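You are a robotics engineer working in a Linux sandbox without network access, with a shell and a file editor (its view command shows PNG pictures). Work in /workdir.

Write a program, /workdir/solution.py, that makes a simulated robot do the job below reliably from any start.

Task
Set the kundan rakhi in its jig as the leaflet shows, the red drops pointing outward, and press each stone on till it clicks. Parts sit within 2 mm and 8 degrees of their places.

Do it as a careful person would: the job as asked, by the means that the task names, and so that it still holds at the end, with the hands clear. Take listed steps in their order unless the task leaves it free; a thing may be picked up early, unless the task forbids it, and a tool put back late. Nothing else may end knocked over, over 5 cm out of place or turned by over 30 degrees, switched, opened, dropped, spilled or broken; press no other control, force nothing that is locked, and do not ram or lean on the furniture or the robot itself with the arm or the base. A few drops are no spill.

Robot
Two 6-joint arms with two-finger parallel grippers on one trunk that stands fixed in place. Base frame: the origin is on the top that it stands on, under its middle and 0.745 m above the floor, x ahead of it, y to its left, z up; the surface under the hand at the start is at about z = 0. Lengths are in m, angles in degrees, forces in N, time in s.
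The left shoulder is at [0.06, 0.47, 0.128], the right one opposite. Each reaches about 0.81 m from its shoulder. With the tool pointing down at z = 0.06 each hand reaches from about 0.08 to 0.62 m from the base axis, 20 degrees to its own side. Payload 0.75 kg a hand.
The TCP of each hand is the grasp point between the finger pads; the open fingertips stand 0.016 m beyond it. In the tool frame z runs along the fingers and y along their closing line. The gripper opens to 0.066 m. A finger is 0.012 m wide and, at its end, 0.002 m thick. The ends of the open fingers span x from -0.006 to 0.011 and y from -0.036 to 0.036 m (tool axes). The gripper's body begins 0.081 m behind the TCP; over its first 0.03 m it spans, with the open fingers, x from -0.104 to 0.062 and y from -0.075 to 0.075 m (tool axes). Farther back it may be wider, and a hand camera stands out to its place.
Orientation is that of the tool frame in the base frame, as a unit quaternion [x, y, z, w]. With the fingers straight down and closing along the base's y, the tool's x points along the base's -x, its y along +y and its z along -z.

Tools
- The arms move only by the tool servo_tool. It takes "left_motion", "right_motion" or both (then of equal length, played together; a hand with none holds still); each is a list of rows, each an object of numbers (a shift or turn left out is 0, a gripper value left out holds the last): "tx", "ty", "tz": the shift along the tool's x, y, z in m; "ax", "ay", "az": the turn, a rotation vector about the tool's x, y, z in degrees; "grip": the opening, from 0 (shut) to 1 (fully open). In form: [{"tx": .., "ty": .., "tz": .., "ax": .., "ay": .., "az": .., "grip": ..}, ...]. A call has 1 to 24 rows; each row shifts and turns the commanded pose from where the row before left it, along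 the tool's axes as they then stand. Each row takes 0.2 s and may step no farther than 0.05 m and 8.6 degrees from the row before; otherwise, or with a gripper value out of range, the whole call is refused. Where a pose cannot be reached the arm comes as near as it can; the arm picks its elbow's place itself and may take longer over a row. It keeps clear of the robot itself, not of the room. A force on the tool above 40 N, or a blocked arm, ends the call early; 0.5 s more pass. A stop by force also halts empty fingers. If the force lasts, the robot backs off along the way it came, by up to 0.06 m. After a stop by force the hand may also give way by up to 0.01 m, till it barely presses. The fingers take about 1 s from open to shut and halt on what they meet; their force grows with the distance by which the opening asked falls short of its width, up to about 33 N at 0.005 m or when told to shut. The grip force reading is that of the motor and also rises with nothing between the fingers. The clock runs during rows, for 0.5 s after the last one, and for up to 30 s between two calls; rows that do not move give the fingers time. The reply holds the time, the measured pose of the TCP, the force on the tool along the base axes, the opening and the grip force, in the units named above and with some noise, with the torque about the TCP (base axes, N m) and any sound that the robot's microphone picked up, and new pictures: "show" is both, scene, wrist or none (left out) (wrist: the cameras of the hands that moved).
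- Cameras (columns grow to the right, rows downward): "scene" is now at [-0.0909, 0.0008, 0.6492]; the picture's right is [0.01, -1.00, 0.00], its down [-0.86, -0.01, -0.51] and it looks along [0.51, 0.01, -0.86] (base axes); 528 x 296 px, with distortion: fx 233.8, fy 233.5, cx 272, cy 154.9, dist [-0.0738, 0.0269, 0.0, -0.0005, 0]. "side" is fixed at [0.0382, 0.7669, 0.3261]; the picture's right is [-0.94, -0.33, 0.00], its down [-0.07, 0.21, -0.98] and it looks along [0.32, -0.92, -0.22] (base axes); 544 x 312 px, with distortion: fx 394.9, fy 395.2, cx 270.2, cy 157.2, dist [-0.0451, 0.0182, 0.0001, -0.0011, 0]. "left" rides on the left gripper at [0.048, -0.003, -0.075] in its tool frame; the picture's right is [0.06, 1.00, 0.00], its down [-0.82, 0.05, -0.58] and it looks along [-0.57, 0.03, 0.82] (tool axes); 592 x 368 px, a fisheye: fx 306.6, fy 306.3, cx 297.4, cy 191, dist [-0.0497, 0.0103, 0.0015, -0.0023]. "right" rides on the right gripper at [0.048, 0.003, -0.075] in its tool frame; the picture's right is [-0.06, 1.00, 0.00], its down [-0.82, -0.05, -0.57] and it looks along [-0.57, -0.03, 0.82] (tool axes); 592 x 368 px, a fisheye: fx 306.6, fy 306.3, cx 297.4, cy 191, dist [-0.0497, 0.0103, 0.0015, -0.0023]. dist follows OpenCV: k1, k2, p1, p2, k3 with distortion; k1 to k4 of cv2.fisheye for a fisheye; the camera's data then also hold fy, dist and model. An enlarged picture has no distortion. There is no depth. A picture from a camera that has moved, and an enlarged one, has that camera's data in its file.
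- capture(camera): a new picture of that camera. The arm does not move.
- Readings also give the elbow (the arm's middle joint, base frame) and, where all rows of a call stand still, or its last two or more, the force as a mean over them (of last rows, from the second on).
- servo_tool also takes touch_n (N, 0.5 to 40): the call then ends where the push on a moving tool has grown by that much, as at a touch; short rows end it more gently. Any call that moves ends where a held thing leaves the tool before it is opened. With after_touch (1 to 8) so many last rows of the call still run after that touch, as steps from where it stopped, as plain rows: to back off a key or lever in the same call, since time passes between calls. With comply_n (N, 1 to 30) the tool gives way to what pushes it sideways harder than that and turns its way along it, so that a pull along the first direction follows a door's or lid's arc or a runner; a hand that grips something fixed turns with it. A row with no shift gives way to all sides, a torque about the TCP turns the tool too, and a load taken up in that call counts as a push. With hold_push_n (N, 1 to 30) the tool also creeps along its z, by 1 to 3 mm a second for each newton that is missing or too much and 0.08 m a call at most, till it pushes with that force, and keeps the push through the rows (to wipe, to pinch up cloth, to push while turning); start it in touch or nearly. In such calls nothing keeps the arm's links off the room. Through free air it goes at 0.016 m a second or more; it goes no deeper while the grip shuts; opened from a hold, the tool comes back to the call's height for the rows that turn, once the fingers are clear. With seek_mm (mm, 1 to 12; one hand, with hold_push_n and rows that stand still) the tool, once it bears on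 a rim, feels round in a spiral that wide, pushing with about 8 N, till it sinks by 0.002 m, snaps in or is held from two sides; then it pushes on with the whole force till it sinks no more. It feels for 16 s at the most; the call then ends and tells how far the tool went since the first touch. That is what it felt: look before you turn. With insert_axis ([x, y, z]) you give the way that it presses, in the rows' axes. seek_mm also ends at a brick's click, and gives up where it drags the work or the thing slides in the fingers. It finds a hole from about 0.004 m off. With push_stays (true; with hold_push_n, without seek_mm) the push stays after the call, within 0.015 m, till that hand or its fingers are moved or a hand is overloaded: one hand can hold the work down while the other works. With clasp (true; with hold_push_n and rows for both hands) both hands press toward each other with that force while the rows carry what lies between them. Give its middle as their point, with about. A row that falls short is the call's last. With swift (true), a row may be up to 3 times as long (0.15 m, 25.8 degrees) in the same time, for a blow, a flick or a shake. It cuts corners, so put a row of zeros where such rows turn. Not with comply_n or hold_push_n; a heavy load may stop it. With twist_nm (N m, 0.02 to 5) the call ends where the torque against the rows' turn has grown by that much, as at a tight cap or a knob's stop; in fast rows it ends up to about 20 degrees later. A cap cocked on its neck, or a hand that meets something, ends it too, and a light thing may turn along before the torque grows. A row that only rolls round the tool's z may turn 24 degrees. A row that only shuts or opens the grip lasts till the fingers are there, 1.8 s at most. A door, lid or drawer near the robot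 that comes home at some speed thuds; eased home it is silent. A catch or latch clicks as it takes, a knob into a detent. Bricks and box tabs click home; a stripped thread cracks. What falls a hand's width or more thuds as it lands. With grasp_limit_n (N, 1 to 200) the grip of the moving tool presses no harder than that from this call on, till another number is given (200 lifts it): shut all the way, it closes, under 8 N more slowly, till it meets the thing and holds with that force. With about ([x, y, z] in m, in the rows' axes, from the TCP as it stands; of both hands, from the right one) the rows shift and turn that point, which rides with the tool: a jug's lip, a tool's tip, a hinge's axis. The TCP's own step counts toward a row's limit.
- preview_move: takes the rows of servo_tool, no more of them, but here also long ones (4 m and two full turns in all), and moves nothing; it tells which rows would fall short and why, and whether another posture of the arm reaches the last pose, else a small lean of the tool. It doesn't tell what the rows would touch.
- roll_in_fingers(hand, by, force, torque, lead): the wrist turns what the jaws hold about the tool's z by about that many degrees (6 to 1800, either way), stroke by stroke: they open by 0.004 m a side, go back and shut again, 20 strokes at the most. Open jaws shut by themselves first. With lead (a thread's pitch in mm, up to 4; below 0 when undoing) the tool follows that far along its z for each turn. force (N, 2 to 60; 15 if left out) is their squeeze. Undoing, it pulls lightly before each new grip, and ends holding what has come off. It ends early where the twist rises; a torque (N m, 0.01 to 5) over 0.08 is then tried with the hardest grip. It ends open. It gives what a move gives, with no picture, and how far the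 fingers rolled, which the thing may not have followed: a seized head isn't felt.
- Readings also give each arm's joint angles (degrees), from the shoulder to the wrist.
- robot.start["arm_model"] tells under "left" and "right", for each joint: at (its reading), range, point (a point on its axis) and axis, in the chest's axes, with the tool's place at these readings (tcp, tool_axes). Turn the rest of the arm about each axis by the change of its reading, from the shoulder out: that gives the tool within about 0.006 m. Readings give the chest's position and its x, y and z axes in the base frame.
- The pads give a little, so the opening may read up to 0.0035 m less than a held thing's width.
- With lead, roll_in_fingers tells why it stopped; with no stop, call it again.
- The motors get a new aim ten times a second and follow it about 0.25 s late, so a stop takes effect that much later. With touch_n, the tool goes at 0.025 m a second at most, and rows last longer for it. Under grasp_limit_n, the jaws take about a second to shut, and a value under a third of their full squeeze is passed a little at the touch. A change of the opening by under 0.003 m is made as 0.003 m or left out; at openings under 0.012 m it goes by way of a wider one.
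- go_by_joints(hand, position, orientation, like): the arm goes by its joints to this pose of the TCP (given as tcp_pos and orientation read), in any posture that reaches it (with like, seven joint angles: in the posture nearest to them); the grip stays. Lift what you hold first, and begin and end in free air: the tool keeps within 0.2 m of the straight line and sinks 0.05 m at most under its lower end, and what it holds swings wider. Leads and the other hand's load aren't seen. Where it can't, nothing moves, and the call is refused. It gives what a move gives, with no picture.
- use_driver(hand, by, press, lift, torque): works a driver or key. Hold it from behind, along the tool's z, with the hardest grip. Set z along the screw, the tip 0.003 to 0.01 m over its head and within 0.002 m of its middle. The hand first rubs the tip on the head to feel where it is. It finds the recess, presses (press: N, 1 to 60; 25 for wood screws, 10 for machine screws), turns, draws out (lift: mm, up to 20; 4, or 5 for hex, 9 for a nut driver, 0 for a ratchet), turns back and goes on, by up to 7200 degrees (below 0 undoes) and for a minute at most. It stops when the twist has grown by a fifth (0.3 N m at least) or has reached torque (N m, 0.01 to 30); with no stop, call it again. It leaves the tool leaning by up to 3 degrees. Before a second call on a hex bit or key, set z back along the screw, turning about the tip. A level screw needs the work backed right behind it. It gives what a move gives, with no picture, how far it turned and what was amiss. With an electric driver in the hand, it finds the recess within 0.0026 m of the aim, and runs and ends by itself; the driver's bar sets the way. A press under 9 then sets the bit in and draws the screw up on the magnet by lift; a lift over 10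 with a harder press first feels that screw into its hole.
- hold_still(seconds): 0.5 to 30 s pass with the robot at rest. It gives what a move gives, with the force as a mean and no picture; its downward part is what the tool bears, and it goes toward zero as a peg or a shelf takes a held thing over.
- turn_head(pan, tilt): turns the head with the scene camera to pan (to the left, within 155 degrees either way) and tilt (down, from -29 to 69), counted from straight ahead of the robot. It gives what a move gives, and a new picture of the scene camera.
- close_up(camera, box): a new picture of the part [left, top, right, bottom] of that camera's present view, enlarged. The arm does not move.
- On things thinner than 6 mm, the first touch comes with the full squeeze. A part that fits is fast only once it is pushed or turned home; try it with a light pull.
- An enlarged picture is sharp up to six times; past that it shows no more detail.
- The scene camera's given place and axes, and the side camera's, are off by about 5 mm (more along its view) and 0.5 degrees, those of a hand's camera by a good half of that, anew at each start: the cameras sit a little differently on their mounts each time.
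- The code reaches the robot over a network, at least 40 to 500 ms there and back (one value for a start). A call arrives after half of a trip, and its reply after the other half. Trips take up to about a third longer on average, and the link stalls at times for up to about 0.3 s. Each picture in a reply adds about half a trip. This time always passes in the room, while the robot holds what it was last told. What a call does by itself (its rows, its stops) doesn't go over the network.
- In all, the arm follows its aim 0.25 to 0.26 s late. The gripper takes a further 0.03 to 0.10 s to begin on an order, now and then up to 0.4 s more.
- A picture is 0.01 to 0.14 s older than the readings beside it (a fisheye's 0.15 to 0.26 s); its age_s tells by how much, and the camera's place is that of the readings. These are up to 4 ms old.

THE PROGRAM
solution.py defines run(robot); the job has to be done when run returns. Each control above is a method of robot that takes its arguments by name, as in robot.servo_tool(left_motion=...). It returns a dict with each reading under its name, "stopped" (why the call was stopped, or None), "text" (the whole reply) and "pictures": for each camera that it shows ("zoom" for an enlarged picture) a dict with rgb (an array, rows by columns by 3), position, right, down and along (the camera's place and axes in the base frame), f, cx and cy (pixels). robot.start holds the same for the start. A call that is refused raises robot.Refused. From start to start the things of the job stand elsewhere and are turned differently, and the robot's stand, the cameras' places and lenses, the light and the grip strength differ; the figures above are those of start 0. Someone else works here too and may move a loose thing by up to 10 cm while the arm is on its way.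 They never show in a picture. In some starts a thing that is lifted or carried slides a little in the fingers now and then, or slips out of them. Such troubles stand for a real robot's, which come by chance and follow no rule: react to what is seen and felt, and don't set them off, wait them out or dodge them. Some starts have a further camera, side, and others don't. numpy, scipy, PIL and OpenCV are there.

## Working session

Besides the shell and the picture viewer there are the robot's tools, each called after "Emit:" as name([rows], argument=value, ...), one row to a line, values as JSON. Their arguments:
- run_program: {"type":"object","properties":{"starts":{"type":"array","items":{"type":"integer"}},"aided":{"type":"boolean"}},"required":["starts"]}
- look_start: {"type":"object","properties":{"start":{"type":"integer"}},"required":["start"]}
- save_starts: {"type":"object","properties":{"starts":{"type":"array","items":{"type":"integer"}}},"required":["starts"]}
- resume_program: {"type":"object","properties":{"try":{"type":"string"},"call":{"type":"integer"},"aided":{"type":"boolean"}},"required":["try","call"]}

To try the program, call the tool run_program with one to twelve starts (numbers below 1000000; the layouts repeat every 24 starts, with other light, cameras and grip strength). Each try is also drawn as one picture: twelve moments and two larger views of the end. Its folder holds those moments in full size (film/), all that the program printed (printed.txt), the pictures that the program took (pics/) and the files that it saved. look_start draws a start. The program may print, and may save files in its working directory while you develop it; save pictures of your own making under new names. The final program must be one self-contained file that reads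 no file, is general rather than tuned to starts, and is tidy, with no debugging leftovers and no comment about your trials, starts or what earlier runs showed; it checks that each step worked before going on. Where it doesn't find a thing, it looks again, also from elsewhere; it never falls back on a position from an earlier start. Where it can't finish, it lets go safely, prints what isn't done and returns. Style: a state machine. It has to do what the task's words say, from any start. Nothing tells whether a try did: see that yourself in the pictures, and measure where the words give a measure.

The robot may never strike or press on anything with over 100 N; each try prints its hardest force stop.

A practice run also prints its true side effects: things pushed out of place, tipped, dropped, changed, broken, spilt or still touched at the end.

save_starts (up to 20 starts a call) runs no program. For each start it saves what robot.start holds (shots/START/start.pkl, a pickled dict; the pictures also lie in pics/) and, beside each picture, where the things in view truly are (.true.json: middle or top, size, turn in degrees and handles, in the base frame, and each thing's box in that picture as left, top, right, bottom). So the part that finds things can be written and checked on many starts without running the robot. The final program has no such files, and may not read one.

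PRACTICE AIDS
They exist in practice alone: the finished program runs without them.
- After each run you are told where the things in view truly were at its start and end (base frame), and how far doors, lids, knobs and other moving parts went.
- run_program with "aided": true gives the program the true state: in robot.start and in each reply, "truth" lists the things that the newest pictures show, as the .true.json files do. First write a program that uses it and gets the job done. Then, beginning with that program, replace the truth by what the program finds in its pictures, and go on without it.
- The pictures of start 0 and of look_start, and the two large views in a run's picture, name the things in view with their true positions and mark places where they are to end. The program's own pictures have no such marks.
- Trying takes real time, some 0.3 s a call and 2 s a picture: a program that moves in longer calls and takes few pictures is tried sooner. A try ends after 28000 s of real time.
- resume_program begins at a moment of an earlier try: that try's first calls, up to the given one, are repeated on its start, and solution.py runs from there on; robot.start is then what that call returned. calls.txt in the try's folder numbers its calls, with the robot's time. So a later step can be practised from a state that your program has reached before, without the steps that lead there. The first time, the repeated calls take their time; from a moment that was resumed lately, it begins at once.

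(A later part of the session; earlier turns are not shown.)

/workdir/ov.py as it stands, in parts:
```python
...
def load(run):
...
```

```bash
cd /workdir && cat src/d_arm.py; cat > x10.py <<'E'
import pickle, numpy as np, sys
np.set_printoptions(precision=4, suppress=True, linewidth=200)
log = pickle.load(open(f'runs/{sys.argv[1]}/log.pkl','rb'))
a,b = int(sys.argv[2]), int(sys.argv[3])
for i in range(a,b):
    n,kw,r,_ = log[i]
    tr = r.get('truth')
    if tr:
        print(i, n, [(t['name'][:8], np.round(np.array(t.get('centre',t.get('top'))),4).tolist(), t.get('yaw', t.get('turn')), t.get('tilt')) for t in tr if any(k in t['name'] for k in sys.argv[4:])])
E
python3 x10.py 038_start0 600 740 jig backing | cut -c1-250
```

```text
# ----------------------------------------------------------------------- arms

FULL_OPENING = 66.0
WRIST_TO_TCP = 200.0
LONGEST_STRETCH = 600.0
FRICTION_BAND = np.array([0.2, 0.85, 0.5, 0.2, 0.2, 0.15]) * DEGREE
COMPLIANCE = 1 / np.array([43e3, 200e3, 180e3, 10.4e3, 37.1e3, 10.4e3])     # radians per N mm
FREE_PUSH = 3.5     # N that friction alone shows on the way down
TOUCH_PUSH = 2.5    # N more that tell of a touch


class Setback(Exception):
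    """A step did not go as it should."""


def rows_for(change):
    """The rows of servo_tool that add up to a change of pose, in a straight line."""
    ahead, twist = np.split(vector_of(change), 2)
    count = int(max(np.linalg.norm(ahead) / 45, np.linalg.norm(twist) / (8 * DEGREE))) + 1
    steps = [motion(np.r_[0, 0, 0, -twist * k / count])[:3, :3] @ ahead for k in range(count)]
    return [dict(zip(("tx", "ty", "tz", "ax", "ay", "az"), (np.r_[step / 1000, twist / DEGREE] / count).tolist()))
            for step in steps]


class Chain:
    """The kinematics of one arm."""

    def __init__(self, model, chest):
        self.used = [k for k, axis in enumerate(model["axis"]) if any(axis)]
        self.rest = np.array(model["at"])[self.used] * DEGREE
        self.points = (np.array(model["point"])[self.used] + chest) * 1000
        axes = np.array(model["axis"])[self.used]
        self.axes = axes / np.linalg.norm(axes, axis=1, keepdims=True)
        self.limits = np.array(model["range"])[self.used] * DEGREE
        self.home = pose(Rotation.from_matrix(np.array(model["tool_axes"]).T).as_matrix(),
                         (np.array(model["tcp"]) + chest) * 1000)
        self.shoulder = self.points[1]

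    def forward(self, joints):
        """The tool's pose, and its motion about the base's origin for each joint."""
        link, axes, points = np.eye(4), [], []
        for axis, point, angle in zip(self.axes, self.points, joints - self.rest):
            axes.append(link[:3, :3] @ axis)
            points.append(link[:3, :3] @ point + link[:3, 3])
            rotation = cv2.Rodrigues(axis * angle)[0]
            link = link @ pose(rotation, point - rotation @ point)
        return link @ self.home, np.c_[np.cross(points, axes), axes].T

    def tool(self, joints):
        return self.forward(joints)[0]

    def stretch(self, tool):
        return np.linalg.norm(carry(tool, (0, 0, -WRIST_TO_TCP)) - self.shoulder)

    def solve(self, goal, joints=None):
        """The joint angles for a tool pose, or None."""
        if joints is None:
            toward = goal[:2, 3] - self.shoulder[:2]
            joints = np.array([np.arctan2(toward[1], toward[0]) * self.axes[0, 2], 0.4, 1.3, 0, 1.4, 0])
            joints[5] = heading(inverse(self.tool(joints)) @ goal) * DEGREE * np.sign(
                self.axes[5] @ self.home[:3, 2])
        for _ in range(40):
            tool, jacobian = self.forward(joints)
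            miss = vector_of(inverse(tool) @ goal)
            if abs(miss).max() < 1e-5:
                return np.r_[joints[:5], wrapped(joints[5], 2 * np.pi)]
            step = np.linalg.lstsq(adjoint(inverse(tool)) @ jacobian, miss, rcond=None)[0]
            joints = joints + step * min(1, 0.4 / abs(step).max())
        return None


class Arm:
    """One arm with its gripper and camera. Poses are true ones: the readings, less their errors."""

    def __init__(self, robot, side):
        self.robot, self.side = robot, side
        self.chain = Chain(robot.start["arm_model"][side], np.array(robot.start["chest position"]))
        self.lens = robot.start["pictures"][side]
        self.take(robot.start)
        self.given_mount = inverse(self.chain.tool(self.joints)) @ camera_pose(self.lens)
        self.mount = self.given_mount
        self.offsets = np.zeros(6)
        self.aim = self.chain.tool(self.joints)
        self.sag = np.array([0, -0.45, 0, 0, 0, 0]) * DEGREE
        self.clicked = False

    def take(self, reply):
        read = pose(Rotation.from_quat(reply[self.side + "_orientation"]).as_matrix(),
                    np.array(reply[self.side + "_tcp_pos"]) * 1000)
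        rounded = np.array(reply[self.side + "_joint angles"])[self.chain.used] * DEGREE
        exact = self.chain.solve(read, rounded)
        self.joints = rounded if exact is None else exact
        self.width = reply[self.side + "_width"] * 1000
        self.push = reply[self.side + "_wrist_force"][2]

    @property
    def tool(self):
        return self.chain.tool(self.joints + self.offsets)

    def fingers(self):
        return moved(finger_shape(self.width), self.tool)

    def joints_for(self, goal, stretch=591.0, margin=8.0):
        """The readings at which the tool has a pose, or None if it is out of reach."""
        joints = self.chain.solve(goal) if self.chain.stretch(goal) <= stretch else None
        if joints is None:
            return None
        joints = wrapped(joints - self.offsets, 2 * np.pi)
        low, high = self.chain.limits.T
        return joints if ((joints > low + margin * DEGREE) & (joints < high - margin * DEGREE)).all() else None

    def near(self, goal, joints=None):
        """The readings for a pose close to given ones."""
        joints = self.joints if joints is None else joints
        exact = self.chain.solve(goal, joints + self.offsets)
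        if exact is None:
            raise Setback("out of reach")
        return joints + wrapped(exact - self.offsets - joints, 2 * np.pi)

    def outward(self, goal):
        way = np.r_[goal[:2, 3] - self.chain.shoulder[:2], 0]
        return way / np.linalg.norm(way)

    def drawn_in(self, goal):
        """A pose, shifted toward the shoulder if it is too far."""
        return shift(*-1.1 * max(self.chain.stretch(goal) - LONGEST_STRETCH, 0) * self.outward(goal)) @ goal

    def play(self, rows):
        reply = self.robot.servo_tool(**{self.side + "_motion": rows})
        self.take(reply)
        self.clicked |= any(sound in str(reply.get("heard")) for sound in ("snap", "click"))
        if reply.get("heard"): self.robot.say("  heard", reply["heard"])  #D
        if "leant" in reply["text"]: self.robot.say("  LEANT")  #D
        if reply["stopped"]:
            self.aim = self.chain.tool(self.joints)
            raise Setback(reply["stopped"])
        if "out of reach" in reply["text"]:
            self.aim = self.chain.tool(self.joints + self.sag)
            raise Setback("the arm fell short")

    def send(self, aims, opening=None, rest=1):
        """Plays a path of the motors' aims, given as joint angles."""
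        poses = [self.aim, *map(self.chain.tool, aims)]
        rows = [row for before, after in zip(poses, poses[1:]) for row in rows_for(inverse(before) @ after)]
        rows += [{"tx": 0.0} for _ in range(rest)]
        if opening is not None:
            rows[0]["grip"] = float(np.clip(opening / FULL_OPENING, 0, 1))
        for first in range(0, len(rows), 24):
            self.play(rows[first:first + 24])
        self.aim = poses[-1]

    def grip(self, opening):
        self.send([], opening, rest=4)

    def follow(self, path, opening=None):
        """Moves through free air along joint readings, aiming past each joint's friction and sag."""
        aims, lead = [], self.sag + 1
        for before, after in zip([self.joints, *path], path):
            last, lead = lead, self.sag + FRICTION_BAND * np.clip((after - before) / (0.05 * DEGREE), -1, 1)
            if abs(lead - last)[1:3].max() > FRICTION_BAND[2]:
                aims.append(before + lead)
            aims.append(after + lead)
        self.send(aims, opening)
        slid = abs(after - before) > 0.1 * DEGREE
        self.sag = np.clip(self.sag + 0.6 * slid * np.clip(after - self.joints, -DEGREE, DEGREE),
                           -2 * DEGREE, 2 * DEGREE)

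    def go(self, *goals, opening=None):
        """Moves in straight lines, turning the wrist the way its joints allow."""
        path = [self.joints]
        for goal in map(self.drawn_in, goals):
            start, end = path[-1], self.joints_for(goal, LONGEST_STRETCH + 2, margin=0)
            if end is None:
                raise Setback("out of reach")
            here = self.chain.tool(start + self.offsets)[:3, 3]
            count = int(max(np.linalg.norm(goal[:3, 3] - here) / 35, abs(end - start).max() / (7 * DEGREE))) + 1
            for share in np.arange(1, count + 1) / count:
                between = start + (end - start) * share
                turned = self.chain.tool(between + self.offsets)[:3, :3]
                path.append(self.near(self.drawn_in(pose(turned, here + (goal[:3, 3] - here) * share)), between))
        self.follow(path[1:], opening)

    def gap(self, goal, point):
        """How far a point of the tool lies from where it is at a pose."""
        return carry(self.tool, point) - carry(goal, point)

    def creep(self, goal, point, aside, height, steps=6, stride=6.0):
        """Sinks a point of the tool to where it is at a pose, or till it touches; tells if it got there."""
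        touching = max(self.push, FREE_PUSH) + TOUCH_PUSH
        for step in range(steps + 1):
            gap = self.gap(goal, point)
            if stride < 6: self.robot.say("     creep", gap, self.push)  #D
            if np.hypot(*gap[:2]) < aside and abs(gap[2]) < height:
                return True
            aim = self.chain.solve(shift(*-0.65 * np.r_[gap[:2], min(gap[2], stride)]) @ self.aim, self.joints)
            if step == steps or gap[2] < -height or aim is None or self.push > touching:
                return False
            self.send([aim], rest=0)

    def settle(self, goal, point, aside, height):
        """As creep, from free air. Friction makes a joint that turns back lag widely,
        so the tool comes down at a slant and creeps on the same way."""
        slant = carry(turn(z=45), 2.1 * self.outward(goal)) + [0, 0, 6]
        for slack in (1, 1.3, 1.6, 2, 2.5, 3, 3.5):
            self.follow([self.near(self.drawn_in(shift(*slant * share) @ goal)) for share in (2.7, 1.6, 1)])
            first = self.gap(goal, point) - slant  #D
            if self.creep(goal, point, aside * slack, height * slack):
                self.robot.say("  settled", slack, first, self.gap(goal, point), round(self.chain.stretch(goal)))  #D
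                return
        raise Setback("the hand does not get to its place")

    def push_till_click(self, point, most, opening=None):
        """Pushes down at a point of the tool, harder and harder, and then eases off.
        The arm may spring up as it does, so after a click the fingers open at the same time."""
        tool, motions = self.chain.forward(self.joints + self.offsets)
        down = np.array([0, 0, -1.0])
        give = COMPLIANCE * (motions.T @ np.r_[down, np.cross(carry(tool, point), down)])
        friction = FRICTION_BAND * np.sign(give) * [0, 1, 1, 0, 0, 0]
        start = self.joints + self.sag
        for force in range(1, most + 2, 3):
            if self.clicked or self.push > most - 3:
                break
            self.send([start + friction + give * force])
            self.robot.say("     push", force, carry(self.tool, point) - carry(tool, point), self.push)  #D
        self.send([start + 0.6 * friction], opening if self.clicked else None)
        self.robot.say("     eased", carry(self.tool, point) - carry(tool, point), self.push)  #D

    def look(self, point, radius):
        """An enlarged picture of what lies within a radius of a point."""
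        camera = self.tool @ self.mount
        reply = self.robot.close_up(camera=self.side, box=box_around(self.lens, camera, point, radius))
        view = View(reply["pictures"]["zoom"], np.linalg.norm(point - camera[:3, 3]))
        exact = self.chain.solve(view.camera @ inverse(self.given_mount), self.joints)
        if exact is not None:
            self.joints = exact
        view.camera = self.tool @ self.mount
        return view


class Calibration:
    """Finds an arm's zero errors, its camera's mount and the backing's place from all sightings."""

    SIGMAS = np.r_[10, 10, 10, 1e-5, 1e-5, 1.0, [3 * DEGREE] * 6, [4] * 3, [0.35 * DEGREE] * 3]

    def __init__(self, arm, backing):
        self.arm, self.backing, self.first = arm, backing, backing
        self.sightings = []

    def add(self, view, fit, of_fingers=False):
        slack = spread(0.1, 0.3) if of_fingers else spread(0.2, 0.15)
        weight = fit.information @ np.linalg.inv(np.eye(6) + slack @ fit.information)
        self.sightings.append((None if of_fingers else self.arm.joints, inverse(view.camera) @ fit.pose, weight))
        for _ in range(3):
            self.improve()

    def improve(self):
        arm = self.arm
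        state = np.r_[vector_of(inverse(self.first) @ self.backing), arm.offsets,
                      vector_of(inverse(arm.given_mount) @ arm.mount)]
        normal, gradient = np.diag(self.SIGMAS ** -2), state / self.SIGMAS ** 2
        for joints, seen, weight in self.sightings:
            jacobian = np.zeros((6, 18))
            jacobian[:, 12:] = adjoint(inverse(seen))
            if joints is None:
                miss = vector_of(arm.mount @ seen)
            else:
                tool, motions = arm.chain.forward(joints + arm.offsets)
                miss = vector_of(inverse(self.backing) @ tool @ arm.mount @ seen)
                jacobian[:, :12] = np.c_[-np.eye(6), adjoint(inverse(self.backing)) @ motions]
            trust = weight / (1 + miss @ weight @ miss / 50)
            normal += jacobian.T @ trust @ jacobian
            gradient += jacobian.T @ trust @ miss
        step = -np.linalg.solve(normal, gradient)
        self.backing = self.backing @ motion(step[:6])
        arm.offsets = arm.offsets + step[6:12]
        arm.mount = arm.mount @ motion(step[12:])
600 servo_tool [('rakhi ba', [0.298, 0.064, 0.034], -91.0, 0)]
601 close_up [('rakhi ba', [0.298, 0.064, 0.034], -91.0, 0)]
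602 servo_tool [('rakhi ba', [0.298, 0.064, 0.034], -91.0, 0)]
603 close_up [('rakhi ba', [0.298, 0.064, 0.034], -91.0, 0)]
604 servo_tool [('rakhi ba', [0.298, 0.064, 0.034], -91.0, 0)]
605 close_up [('rakhi ba', [0.298, 0.064, 0.034], -91.0, 0)]
606 servo_tool [('rakhi ba', [0.298, 0.064, 0.034], -91.0, 0)]
607 close_up [('rakhi ba', [0.298, 0.064, 0.034], -91.0, 0)]
608 servo_tool [('rakhi ba', [0.298, 0.064, 0.034], -91.0, 0)]
609 close_up [('rakhi ba', [0.298, 0.064, 0.034], -91.0, 0)]
610 servo_tool [('rakhi ba', [0.298, 0.064, 0.034], -91.0, 0)]
611 close_up [('rakhi ba', [0.298, 0.064, 0.034], -91.0, 0)]
612 servo_tool [('rakhi ba', [0.298, 0.064, 0.034], -91.0, 0)]
613 close_up [('rakhi ba', [0.298, 0.064, 0.034], -91.0, 0)]
614 servo_tool [('rakhi ba', [0.298, 0.064, 0.034], -91.0, 0)]
615 servo_tool [('rakhi ba', [0.298, 0.064, 0.034], -91.0, 0)]
616 close_up [('rakhi ba', [0.298, 0.064, 0.034], -91.0, 0)]
617 servo_tool [('rakhi ba', [0.298, 0.064, 0.034], -91.0, 0)]
618 servo_tool [('rakhi ba', [0.298, 0.064, 0.034], -91.0, 0)]
619 servo_tool [('rakhi ba', [0.298, 0.064, 0.034], -91.0, 0)]
620 servo_tool [('rakhi ba', [0.298, 0.064, 0.034], -91.0, 0)]
621 servo_tool [('rakhi ba', [0.298, 0.064, 0.034], -91.0, 0)]
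622 servo_tool [('rakhi ba', [0.298, 0.064, 0.034], -91.0, 0)]
623 servo_tool [('rakhi ba', [0.298, 0.064, 0.034], -91.0, 0)]
624 servo_tool [('rakhi ba', [0.298, 0.064, 0.034], -91.0, 0)]
625 servo_tool [('rakhi ba', [0.298, 0.064, 0.034], -91.0, 0)]
626 servo_tool [('rakhi ba', [0.298, 0.064, 0.034], -91.0, 0)]
627 servo_tool [('rakhi ba', [0.298, 0.064, 0.034], -91.0, 0)]
628 servo_tool [('rakhi ba', [0.298, 0.064, 0.034], -91.0, 0)]
629 servo_tool [('rakhi ba', [0.298, 0.064, 0.034], -91.0, 0)]
630 servo_tool [('rakhi ba', [0.298, 0.064, 0.034], -91.0, 0)]
631 servo_tool [('rakhi ba', [0.298, 0.064, 0.034], -91.0, 0)]
632 close_up [('rakhi ba', [0.298, 0.064, 0.034], -91.0, 0)]
633 servo_tool [('rakhi ba', [0.298, 0.064, 0.034], -91.0, 0)]
634 servo_tool [('rakhi ba', [0.298, 0.064, 0.034], -91.0, 0)]
635 close_up [('rakhi ba', [0.298, 0.064, 0.034], -91.0, 0)]
636 servo_tool [('rakhi ba', [0.298, 0.064, 0.034], -91.0, 0)]
637 close_up [('rakhi ba', [0.298, 0.064, 0.034], -91.0, 0)]
638 servo_tool [('rakhi ba', [0.298, 0.064, 0.034], -91.0, 0)]
639 servo_tool [('rakhi ba', [0.298, 0.064, 0.034], -91.0, 0)]
640 close_up [('rakhi ba', [0.298, 0.064, 0.034], -91.0, 0)]
641 servo_tool [('rakhi ba', [0.298, 0.064, 0.034], -91.0, 0)]
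642 servo_tool [('rakhi ba', [0.298, 0.064, 0.034], -91.0, 0)]
643 servo_tool [('rakhi ba', [0.298, 0.064, 0.034], -91.0, 0)]
644 servo_tool [('rakhi ba', [0.298, 0.064, 0.034], -91.0, 0)]
645 servo_tool [('rakhi ba', [0.298, 0.064, 0.034], -91.0, 0)]
646 servo_tool [('rakhi ba', [0.298, 0.064, 0.033], -91.0, 0)]
647 servo_tool [('rakhi ba', [0.298, 0.064, 0.033], -91.0, 0)]
648 servo_tool [('rakhi ba', [0.298, 0.064, 0.034], -91.0, 0)]
649 servo_tool [('rakhi ba', [0.298, 0.064, 0.034], -91.0, 0)]
650 servo_tool [('rakhi ba', [0.298, 0.064, 0.034], -91.0, 0)]
651 servo_tool [('rakhi ba', [0.298, 0.064, 0.034], -91.0, 0)]
652 servo_tool [('rakhi ba', [0.298, 0.064, 0.033], -91.0, 0)]
653 servo_tool [('rakhi ba', [0.298, 0.064, 0.033], -91.0, 0)]
654 servo_tool [('rakhi ba', [0.298, 0.064, 0.033], -91.0, 0)]
655 servo_tool [('rakhi ba', [0.298, 0.064, 0.034], -91.0, 0)]
656 servo_tool [('rakhi ba', [0.298, 0.064, 0.034], -91.0, 0)]
657 servo_tool [('rakhi ba', [0.298, 0.064, 0.034], -91.0, 0)]
658 servo_tool [('rakhi ba', [0.298, 0.064, 0.034], -91.0, 0)]
659 servo_tool [('rakhi ba', [0.298, 0.064, 0.034], -91.0, 0)]
660 servo_tool [('rakhi ba', [0.298, 0.064, 0.034], -91.0, 0)]
661 servo_tool [('rakhi ba', [0.298, 0.064, 0.033], -91.0, 0)]
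662 servo_tool [('rakhi ba', [0.298, 0.064, 0.034], -91.0, 0)]
663 servo_tool [('rakhi ba', [0.298, 0.064, 0.034], -91.0, 0)]
664 servo_tool [('rakhi ba', [0.298, 0.064, 0.034], -91.0, 0)]
665 servo_tool [('rakhi ba', [0.298, 0.064, 0.034], -91.0, 0)]
666 servo_tool [('rakhi ba', [0.298, 0.064, 0.034], -91.0, 0)]
667 servo_tool [('rakhi ba', [0.298, 0.064, 0.033], -91.0, 0)]
668 servo_tool [('rakhi ba', [0.298, 0.064, 0.033], -91.0, 0)]
669 servo_tool [('rakhi ba', [0.298, 0.064, 0.034], -91.0, 0)]
670 servo_tool [('rakhi ba', [0.298, 0.064, 0.034], -91.0, 0)]
671 servo_tool [('rakhi ba', [0.298, 0.064, 0.034], -91.0, 0)]
672 servo_tool [('rakhi ba', [0.298, 0.064, 0.034], -91.0, 0)]
673 servo_tool [('rakhi ba', [0.298, 0.064, 0.034], -91.0, 0)]
674 servo_tool [('rakhi ba', [0.298, 0.064, 0.033], -91.0, 0)]
675 close_up [('rakhi ba', [0.298, 0.064, 0.033], -91.0, 0)]
676 servo_tool [('rakhi ba', [0.298, 0.064, 0.034], -91.0, 0)]
677 servo_tool [('rakhi ba', [0.298, 0.065, 0.034], -91.0, 0)]
678 close_up [('rakhi ba', [0.298, 0.065, 0.034], -91.0, 0)]
679 servo_tool [('rakhi ba', [0.297, 0.065, 0.034], -92.0, 0)]
680 servo_tool [('rakhi ba', [0.297, 0.065, 0.034], -92.0, 0)]
681 servo_tool [('rakhi ba', [0.297, 0.065, 0.034], -91.0, 0)]
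682 servo_tool [('rakhi ba', [0.297, 0.065, 0.034], -91.0, 0)]
683 servo_tool [('rakhi ba', [0.297, 0.065, 0.034], -91.0, 0)]
684 servo_tool [('rakhi ba', [0.297, 0.065, 0.033], -91.0, 0)]
685 servo_tool [('rakhi ba', [0.297, 0.065, 0.033], -91.0, 0)]
686 servo_tool [('rakhi ba', [0.297, 0.065, 0.034], -91.0, 0)]
687 servo_tool [('rakhi ba', [0.297, 0.065, 0.034], -91.0, 0)]
688 servo_tool [('rakhi ba', [0.297, 0.065, 0.034], -91.0, 0)]
689 servo_tool [('rakhi ba', [0.297, 0.065, 0.034], -91.0, 0)]
690 servo_tool [('rakhi ba', [0.297, 0.065, 0.034], -91.0, 0)]
691 servo_tool [('rakhi ba', [0.297, 0.065, 0.033], -91.0, 0)]
692 servo_tool [('rakhi ba', [0.297, 0.065, 0.033], -91.0, 0)]
693 servo_tool [('rakhi ba', [0.297, 0.065, 0.034], -91.0, 0)]
694 servo_tool [('rakhi ba', [0.297, 0.065, 0.034], -91.0, 0)]
695 servo_tool [('rakhi ba', [0.297, 0.065, 0.034], -91.0, 0)]
696 servo_tool [('rakhi ba', [0.297, 0.065, 0.034], -91.0, 0)]
697 servo_tool [('rakhi ba', [0.297, 0.065, 0.033], -91.0, 0)]
698 servo_tool [('rakhi ba', [0.297, 0.065, 0.033], -91.0, 0)]
699 servo_tool [('rakhi ba', [0.297, 0.065, 0.033], -91.0, 0)]
700 servo_tool [('rakhi ba', [0.297, 0.065, 0.034], -91.0, 0)]
701 servo_tool [('rakhi ba', [0.297, 0.065, 0.034], -91.0, 0)]
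702 servo_tool [('rakhi ba', [0.297, 0.065, 0.034], -91.0, 0)]
703 servo_tool [('rakhi ba', [0.297, 0.065, 0.034], -91.0, 0)]
704 servo_tool [('rakhi ba', [0.297, 0.065, 0.034], -91.0, 0)]
705 servo_tool [('rakhi ba', [0.297, 0.065, 0.034], -91.0, 0)]
706 servo_tool [('rakhi ba', [0.297, 0.065, 0.034], -91.0, 0)]
707 servo_tool [('rakhi ba', [0.297, 0.065, 0.034], -91.0, 0)]
708 servo_tool [('rakhi ba', [0.297, 0.065, 0.034], -91.0, 0)]
709 servo_tool [('rakhi ba', [0.297, 0.065, 0.034], -91.0, 0)]
710 servo_tool [('rakhi ba', [0.297, 0.065, 0.033], -91.0, 0)]
711 close_up [('rakhi ba', [0.297, 0.065, 0.033], -91.0, 0)]
712 servo_tool [('rakhi ba', [0.297, 0.065, 0.034], -91.0, 0)]
713 servo_tool [('rakhi ba', [0.297, 0.065, 0.034], -91.0, 0)]
714 close_up [('rakhi ba', [0.297, 0.065, 0.034], -91.0, 0)]
715 servo_tool [('rakhi ba', [0.3, 0.075, 0.034], -89.0, 0)]
716 servo_tool [('rakhi ba', [0.3, 0.075, 0.034], -89.0, 0)]
717 close_up [('rakhi ba', [0.3, 0.075, 0.034], -89.0, 0)]
718 servo_tool [('rakhi ba', [0.3, 0.075, 0.034], -89.0, 0)]
719 close_up [('rakhi ba', [0.3, 0.075, 0.034], -89.0, 0)]
720 servo_tool [('rakhi ba', [0.3, 0.075, 0.034], -89.0, 0)]
721 close_up [('rakhi ba', [0.3, 0.075, 0.034], -89.0, 0)]
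722 servo_tool [('rakhi ba', [0.3, 0.075, 0.034], -89.0, 0)]
723 close_up [('rakhi ba', [0.3, 0.075, 0.034], -89.0, 0)]
724 servo_tool [('rakhi ba', [0.3, 0.075, 0.034], -89.0, 0)]
725 servo_tool [('rakhi ba', [0.3, 0.075, 0.034], -89.0, 0)]
726 servo_tool [('rakhi ba', [0.3, 0.075, 0.034], -89.0, 0)]
727 servo_tool [('rakhi ba', [0.3, 0.075, 0.034], -89.0, 0)]
728 servo_tool [('rakhi ba', [0.3, 0.075, 0.034], -89.0, 0)]
729 close_up [('rakhi ba', [0.3, 0.075, 0.034], -89.0, 0)]
730 servo_tool [('rakhi ba', [0.3, 0.075, 0.034], -89.0, 0)]
731 servo_tool [('rakhi ba', [0.301, 0.075, 0.042], -89.0, 11)]
732 servo_tool [('rakhi ba', [0.297, 0.06, 0.045], 178.0, 12)]
733 close_up [('rakhi ba', [0.297, 0.06, 0.044], 177.0, 12)]
734 servo_tool [('rakhi ba', [0.296, 0.061, 0.047], 179.0, 8)]
735 close_up [('rakhi ba', [0.296, 0.061, 0.047], 179.0, 8)]
736 close_up [('rakhi ba', [0.296, 0.061, 0.047], 179.0, 8)]
737 close_up [('rakhi ba', [0.296, 0.061, 0.047], 179.0, 8)]
738 servo_tool [('rakhi ba', [0.295, 0.061, 0.059], 179.0, 8)]
739 servo_tool [('rakhi ba', [0.297, 0.064, 0.05], 178.0, 6)]
```

```bash
cd /workdir && grep -n "SETBACK\|FAULT\|FLIPPED" runs/038_start2/notes.txt | sed -n '14,40p' | cut -c1-120; echo; grep -n "SETBACK\|FAULT\|FLIPPED" runs/038_start3/notes.txt | sed -n '10,40p'| cut -c1-120
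```

```text
349:[538 1174s] FAULT moved 0.86
350:[539 1176s] FAULT moved by [-42.36  65.67]
354:[548 1189s] SETBACK the red drop stone is not on its stand
401:[610 1278s] FAULT near 0.5
402:[617 1295s] SETBACK the red drop stone has slipped out of the fingers
408:[628 1315s] FLIPPED
419:[647 1342s] FAULT lift 0.54
420:[653 1354s] SETBACK the red drop stone has slipped out of the fingers
478:[742 1484s] FAULT way 0.47
479:[748 1494s] SETBACK the green stone has slipped out of the fingers
526:[803 1566s] FAULT seat 0.58
550:[835 1600s] SETBACK the green stone did not click
566:[849 1612s] SETBACK the green stone does not get down to its stud
583:[870 1630s] SETBACK the green stone does not get down to its stud
597:[881 1640s] SETBACK the green stone does not get down to its stud
645:[956 1720s] FAULT lift 0.35
646:[961 1729s] SETBACK the green stone has slipped out of the fingers
652:[972 1748s] FLIPPED
663:[982 1761s] FAULT moved 0.94
664:[983 1762s] FAULT moved by [-37.11  40.67]
668:[992 1775s] SETBACK the green stone is not on its stand

259:[380 823s] FAULT near 0.75
260:[386 835s] SETBACK the red drop stone has slipped out of the fingers
319:[488 982s] FAULT moved 0.1
320:[489 984s] FAULT moved by [-26.79  60.02]
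324:[498 997s] SETBACK the red drop stone is not on its stand
370:[562 1074s] FAULT seat 0.63
371:[569 1091s] SETBACK the red drop stone has slipped out of the fingers
378:[605 1140s] SETBACK the hand does not get to its place
385:[636 1188s] SETBACK the hand does not get to its place
434:[713 1283s] FAULT way 0.67
435:[720 1298s] SETBACK the red drop stone has slipped out of the fingers
441:[731 1319s] FLIPPED
452:[746 1348s] FAULT lift 0.73
453:[751 1357s] SETBACK the green stone has slipped out of the fingers
503:[820 1455s] FAULT near 0.51
504:[827 1470s] SETBACK the green stone has slipped out of the fingers
510:[838 1490s] FLIPPED
521:[852 1508s] FAULT way 0.46
522:[858 1520s] SETBACK the green stone has slipped out of the fingers
581:[939 1628s] FAULT way 0.36
582:[946 1644s] SETBACK the green stone has slipped out of the fingers
```

```bash
cd /workdir && sed -n '526,643p' runs/038_start2/notes.txt | grep -v "creep" | cut -c1-140; echo; sed -n '370,400p' runs/038_start3/notes.txt | cut -c1-160
```

```text
[803 1566s] FAULT seat 0.58
[810 1577s]    bring/bring/held [  1.46   1.6    0.84   0.    -0.59 -13.81] 0.25 53
[811 1577s]    bring/bring/held [ 0.92  0.9   1.17 -9.42  6.23 -4.84] 0.59 63
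[813 1580s]    bring/bring/held [ 0.58  0.7  -0.18 -2.44  0.02  2.73] 0.39 72
[814 1580s]    bring/bring/backing [ 0.28  0.59  0.01  0.01 -0.05  0.17] 0.77 259
[821 1588s]   settled 1.3 [-0.66  0.41 -1.45] [-0.65  0.28 -0.24] 537
[822 1588s]    bring/bring/held [-0.35 -0.2   0.26  0.5   0.88 -2.67] 0.41 64
[822 1588s]    hover [-0.1   1.01  6.39  0.41  1.15 -2.69]
[822 1588s] press 10 green stone
[829 1594s]    lowered [ 1.32  0.19  1.75  0.79  0.61 -2.93] 5.8
[830 1595s]      push 1 [ 0.23 -0.13 -0.6 ] 6.5
[831 1596s]      push 4 [ 0.22 -0.26 -0.79] 12.0
[832 1597s]      push 7 [-0.07 -0.84 -1.38] 12.2
[833 1598s]      push 10 [-0.14 -1.3  -1.57] 16.8
[834 1599s]      push 13 [-0.41 -2.1  -1.87] 22.2
[835 1600s]      eased [ 0.16 -1.96  0.08] 1.2
[835 1600s] SETBACK the green stone did not click
[835 1600s] recover 10 green stone
[835 1600s] bring 10 green stone
[838 1602s]    bring/bring/held [ -0.05  -0.48   0.65  -0.43  -0.53 -34.11] 0.56 100
[840 1604s]    bring/bring/held [-0.16 -0.06  0.25 -0.81 -0.31  1.03] 0.53 95
[841 1604s]    bring/bring/backing [ 0.46  0.06 -0.01  0.06 -0.01 -1.17] 0.72 238
[844 1608s]   settled 1 [ 1.58 -0.68  0.76] [0.07 0.06 0.99] 525
[845 1608s]    bring/bring/held [-0.01  0.01 -0.11 -0.28  0.16  1.91] 0.44 64
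[845 1608s]    hover [ 0.05  0.95  7.4  -0.29  0.38  2.04]
[845 1608s] press 10 green stone
[849 1612s]    lowered [0.39 2.38 4.38 0.42 0.43 1.88] 6.9
[849 1612s] SETBACK the green stone does not get down to its stud
[849 1612s] recover 10 green stone
[849 1612s] bring 10 green stone
[852 1614s]    bring/bring/held [  0.16   0.02   0.17   0.09  -3.53 -17.2 ] 0.53 94
[854 1616s]    bring/bring/held [ 0.17 -0.42  0.26 -1.65 -2.76  9.34] 0.54 98
[856 1618s]    bring/bring/held [ 0.04 -0.64  0.25 -0.27 -0.31 -0.77] 0.6 110
[857 1618s]    bring/bring/backing [-0.09 -0.31  0.16  0.08 -0.08 -0.05] 0.76 245
[865 1627s]   settled 1.3 [0.44 0.35 1.35] [-0.36 -0.28 -0.51] 530
[866 1627s]    bring/bring/held [-0.08  0.14  0.2   0.13  0.56  1.39] 0.48 70
[866 1627s]    hover [-0.42  1.03  6.19  0.12  0.74  1.58]
[866 1627s] press 10 green stone
[870 1630s]    lowered [0.37 1.97 3.99 0.65 0.78 1.57] 7.7
[870 1630s] SETBACK the green stone does not get down to its stud
[870 1630s] recover 10 green stone
[870 1630s] bring 10 green stone
[873 1633s]    bring/bring/held [-0.05 -0.18  0.44 -0.18 -0.37 -1.12] 0.59 107
[874 1633s]    bring/bring/backing [ 0.16  0.46 -0.06  0.08 -0.07 -0.11] 0.79 254
[877 1637s]   settled 1 [-0.22  0.62  0.5 ] [-0.53  0.1   0.24] 529
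[878 1637s]    bring/bring/held [ 0.08  0.33 -0.43  0.07  0.3   0.98] 0.45 67
[878 1637s]    hover [-0.45  1.38  6.44  0.05  0.38  0.85]
[878 1637s] press 10 green stone
[881 1640s]    lowered [0.58 2.01 4.2  0.58 0.6  0.66] 7.2
[881 1640s] SETBACK the green stone does not get down to its stud
[881 1640s] recover 10 green stone
[881 1640s] put_down 10 green stone
[897 1659s]   settled 2 [-1.64  0.44 -1.72] [-0.56  1.57  1.78] 502
[900 1664s] take 10 green stone
[900 1664s]    fallen [ 70.89   7.82 -13.33  -0.1    0.04 -40.06] lean 0 cost 6.5 clearance [2.49 2.49] tilt 20
[902 1666s]    take/correct_part [ 0.78  2.29 -3.92 -1.36 -0.06  0.13] 0.74 183
[916 1680s]   settled 1.6 [-0.52 -0.12 -0.93] [-0.2  -0.98 -0.63] 559
[917 1680s]    take/correct_part [ 0.02  0.1  -0.6  -1.44  0.17  0.39] 0.77 185
[918 1682s]    width -1.4 sunk 0.5
[918 1682s] bring 10 green stone
[921 1687s]    bring/bring/held [ 0.14  0.07  0.38 -1.79  1.03  0.12] 0.62 108
[922 1687s]    bring/bring/backing [-0.01  0.3  -0.27  0.08  0.1   0.07] 0.75 267
[926 1692s]   settled 1 [ 2.95 -2.11 -2.3 ] [0.43 0.05 0.22] 556
[927 1692s]    bring/bring/held [ 0.07  0.02  0.12  0.19 -0.19  0.11] 0.65 108
[927 1692s]    hover [ 0.49  0.73  6.81 -0.01 -0.33 -0.16]
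[927 1692s] press 10 green stone
[937 1700s]    lowered [ 0.73  0.73  2.73  0.49 -0.49 -0.37] 4.3
[938 1701s]      push 1 [ 0.3  -1.56 -1.06] 5.1
[939 1702s]   heard snap
[939 1702s]      push 4 [-0.17 -2.24 -1.98] 6.1
[940 1703s]      eased [ 1.22 -3.04 -1.67] -0.4
[940 1703s] release 10 green stone
[942 1706s] inspect 10 green stone
[943 1706s]    inspect/seated/backing [-0.22 -1.19  0.17  0.08  0.02 -1.6 ] 0.67 245
[944 1706s]    inspect/seated [ 0.06  0.25  0.02 -0.28 -0.04  0.87] 0.51 115
[944 1706s]    SEATED [0.22 0.87]
[944 1706s] choose 11 green stone
[944 1706s]   plan right 0.2 0.7 [ 323.11 -128.98   19.  ] tilt 0
[944 1706s] locate 11 green stone
[946 1710s]    locate [-4.11  1.42 -0.21 -0.24  0.25  3.04] 0.74 112
[946 1710s] take 11 green stone
[948 1712s]    take/correct_part [-0.26  0.11  0.12 -0.01  0.35  2.3 ] 0.81 234
[954 1718s]   settled 1.3 [-0.6   0.34 -1.29] [-0.74 -0.51 -0.17] 444
[955 1718s]    take/correct_part [-0.21 -0.58 -0.78 -0.1   0.47 -0.05] 0.81 270
[956 1720s]    width -1.0 sunk -0.2

[562 1074s] FAULT seat 0.63
[569 1091s] SETBACK the red drop stone has slipped out of the fingers
[569 1091s] recover 7 red drop stone
[572 1096s] search 7 red drop stone
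[576 1103s]    search/search [ 0.89  2.83 -9.86  0.    0.03 62.45] 0.83 181
[576 1103s] take 7 red drop stone
[576 1103s]    fallen [-54.24  23.58 -16.08   0.81   0.24  62.99] lean 0 cost 29.8 clearance [-11.27  -9.9 ] tilt 16
[578 1110s]    take/correct_part [-0.05 -0.26 -0.09 -0.07 -0.06 -0.1 ] 0.84 251
[605 1140s] SETBACK the hand does not get to its place
[605 1140s] recover 7 red drop stone
[605 1140s] search 7 red drop stone
[609 1149s]    search/search [ 1.97  2.55 -9.8  -0.01  0.01 62.14] 0.81 172
[609 1149s] take 7 red drop stone
[609 1149s]    fallen [-54.41  24.32 -16.01   0.81   0.24  62.68] lean 0 cost 20.4 clearance [-11.21  -5.89] tilt 16
[612 1160s]    take/correct_part [-0.4  -0.25 -0.81  1.04  2.25  0.44] 0.64 212
[636 1188s] SETBACK the hand does not get to its place
[636 1188s] recover 7 red drop stone
[636 1188s] search 7 red drop stone
[641 1201s]    search/search [  1.99   2.42 -10.2   -0.08   0.09  58.25] 0.84 177
[641 1201s] take 7 red drop stone
[641 1201s]    fallen [-55.12  24.67 -16.4    0.8    0.26  58.79] lean 0 cost 23.2 clearance [-11.61  -6.29] tilt 16
[643 1207s]    take/correct_part [-0.24  0.06  0.15 -0.04 -0.22  0.03] 0.86 256
[668 1234s]   settled 2 [0.27 0.02 0.69] [-1.47  1.02  0.19] 546
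[669 1234s]    take/correct_part [-0.39 -0.02  0.13 -0.11 -0.09 -0.3 ] 0.81 240
[670 1236s]    width -1.4 sunk 0.0
[670 1236s] bring 7 red drop stone
[673 1242s]    bring/bring/held [ 0.51 -0.11  0.38  0.02 -0.34 -2.66] 0.82 225
[674 1242s]    bring/bring/backing [ 0.98 -1.03 -0.25 -0.22 -0.31  0.15] 0.81 222
[684 1253s]   settled 1.3 [ 0.74 -0.09 -0.46] [0.33 0.51 0.84] 593
[685 1253s]    bring/bring/held [ 0.22  0.1   0.18  0.18 -0.68 -0.06] 0.81 188
[685 1253s]    hover [ 0.95 -0.49  7.52  0.37 -0.58  0.22]
```

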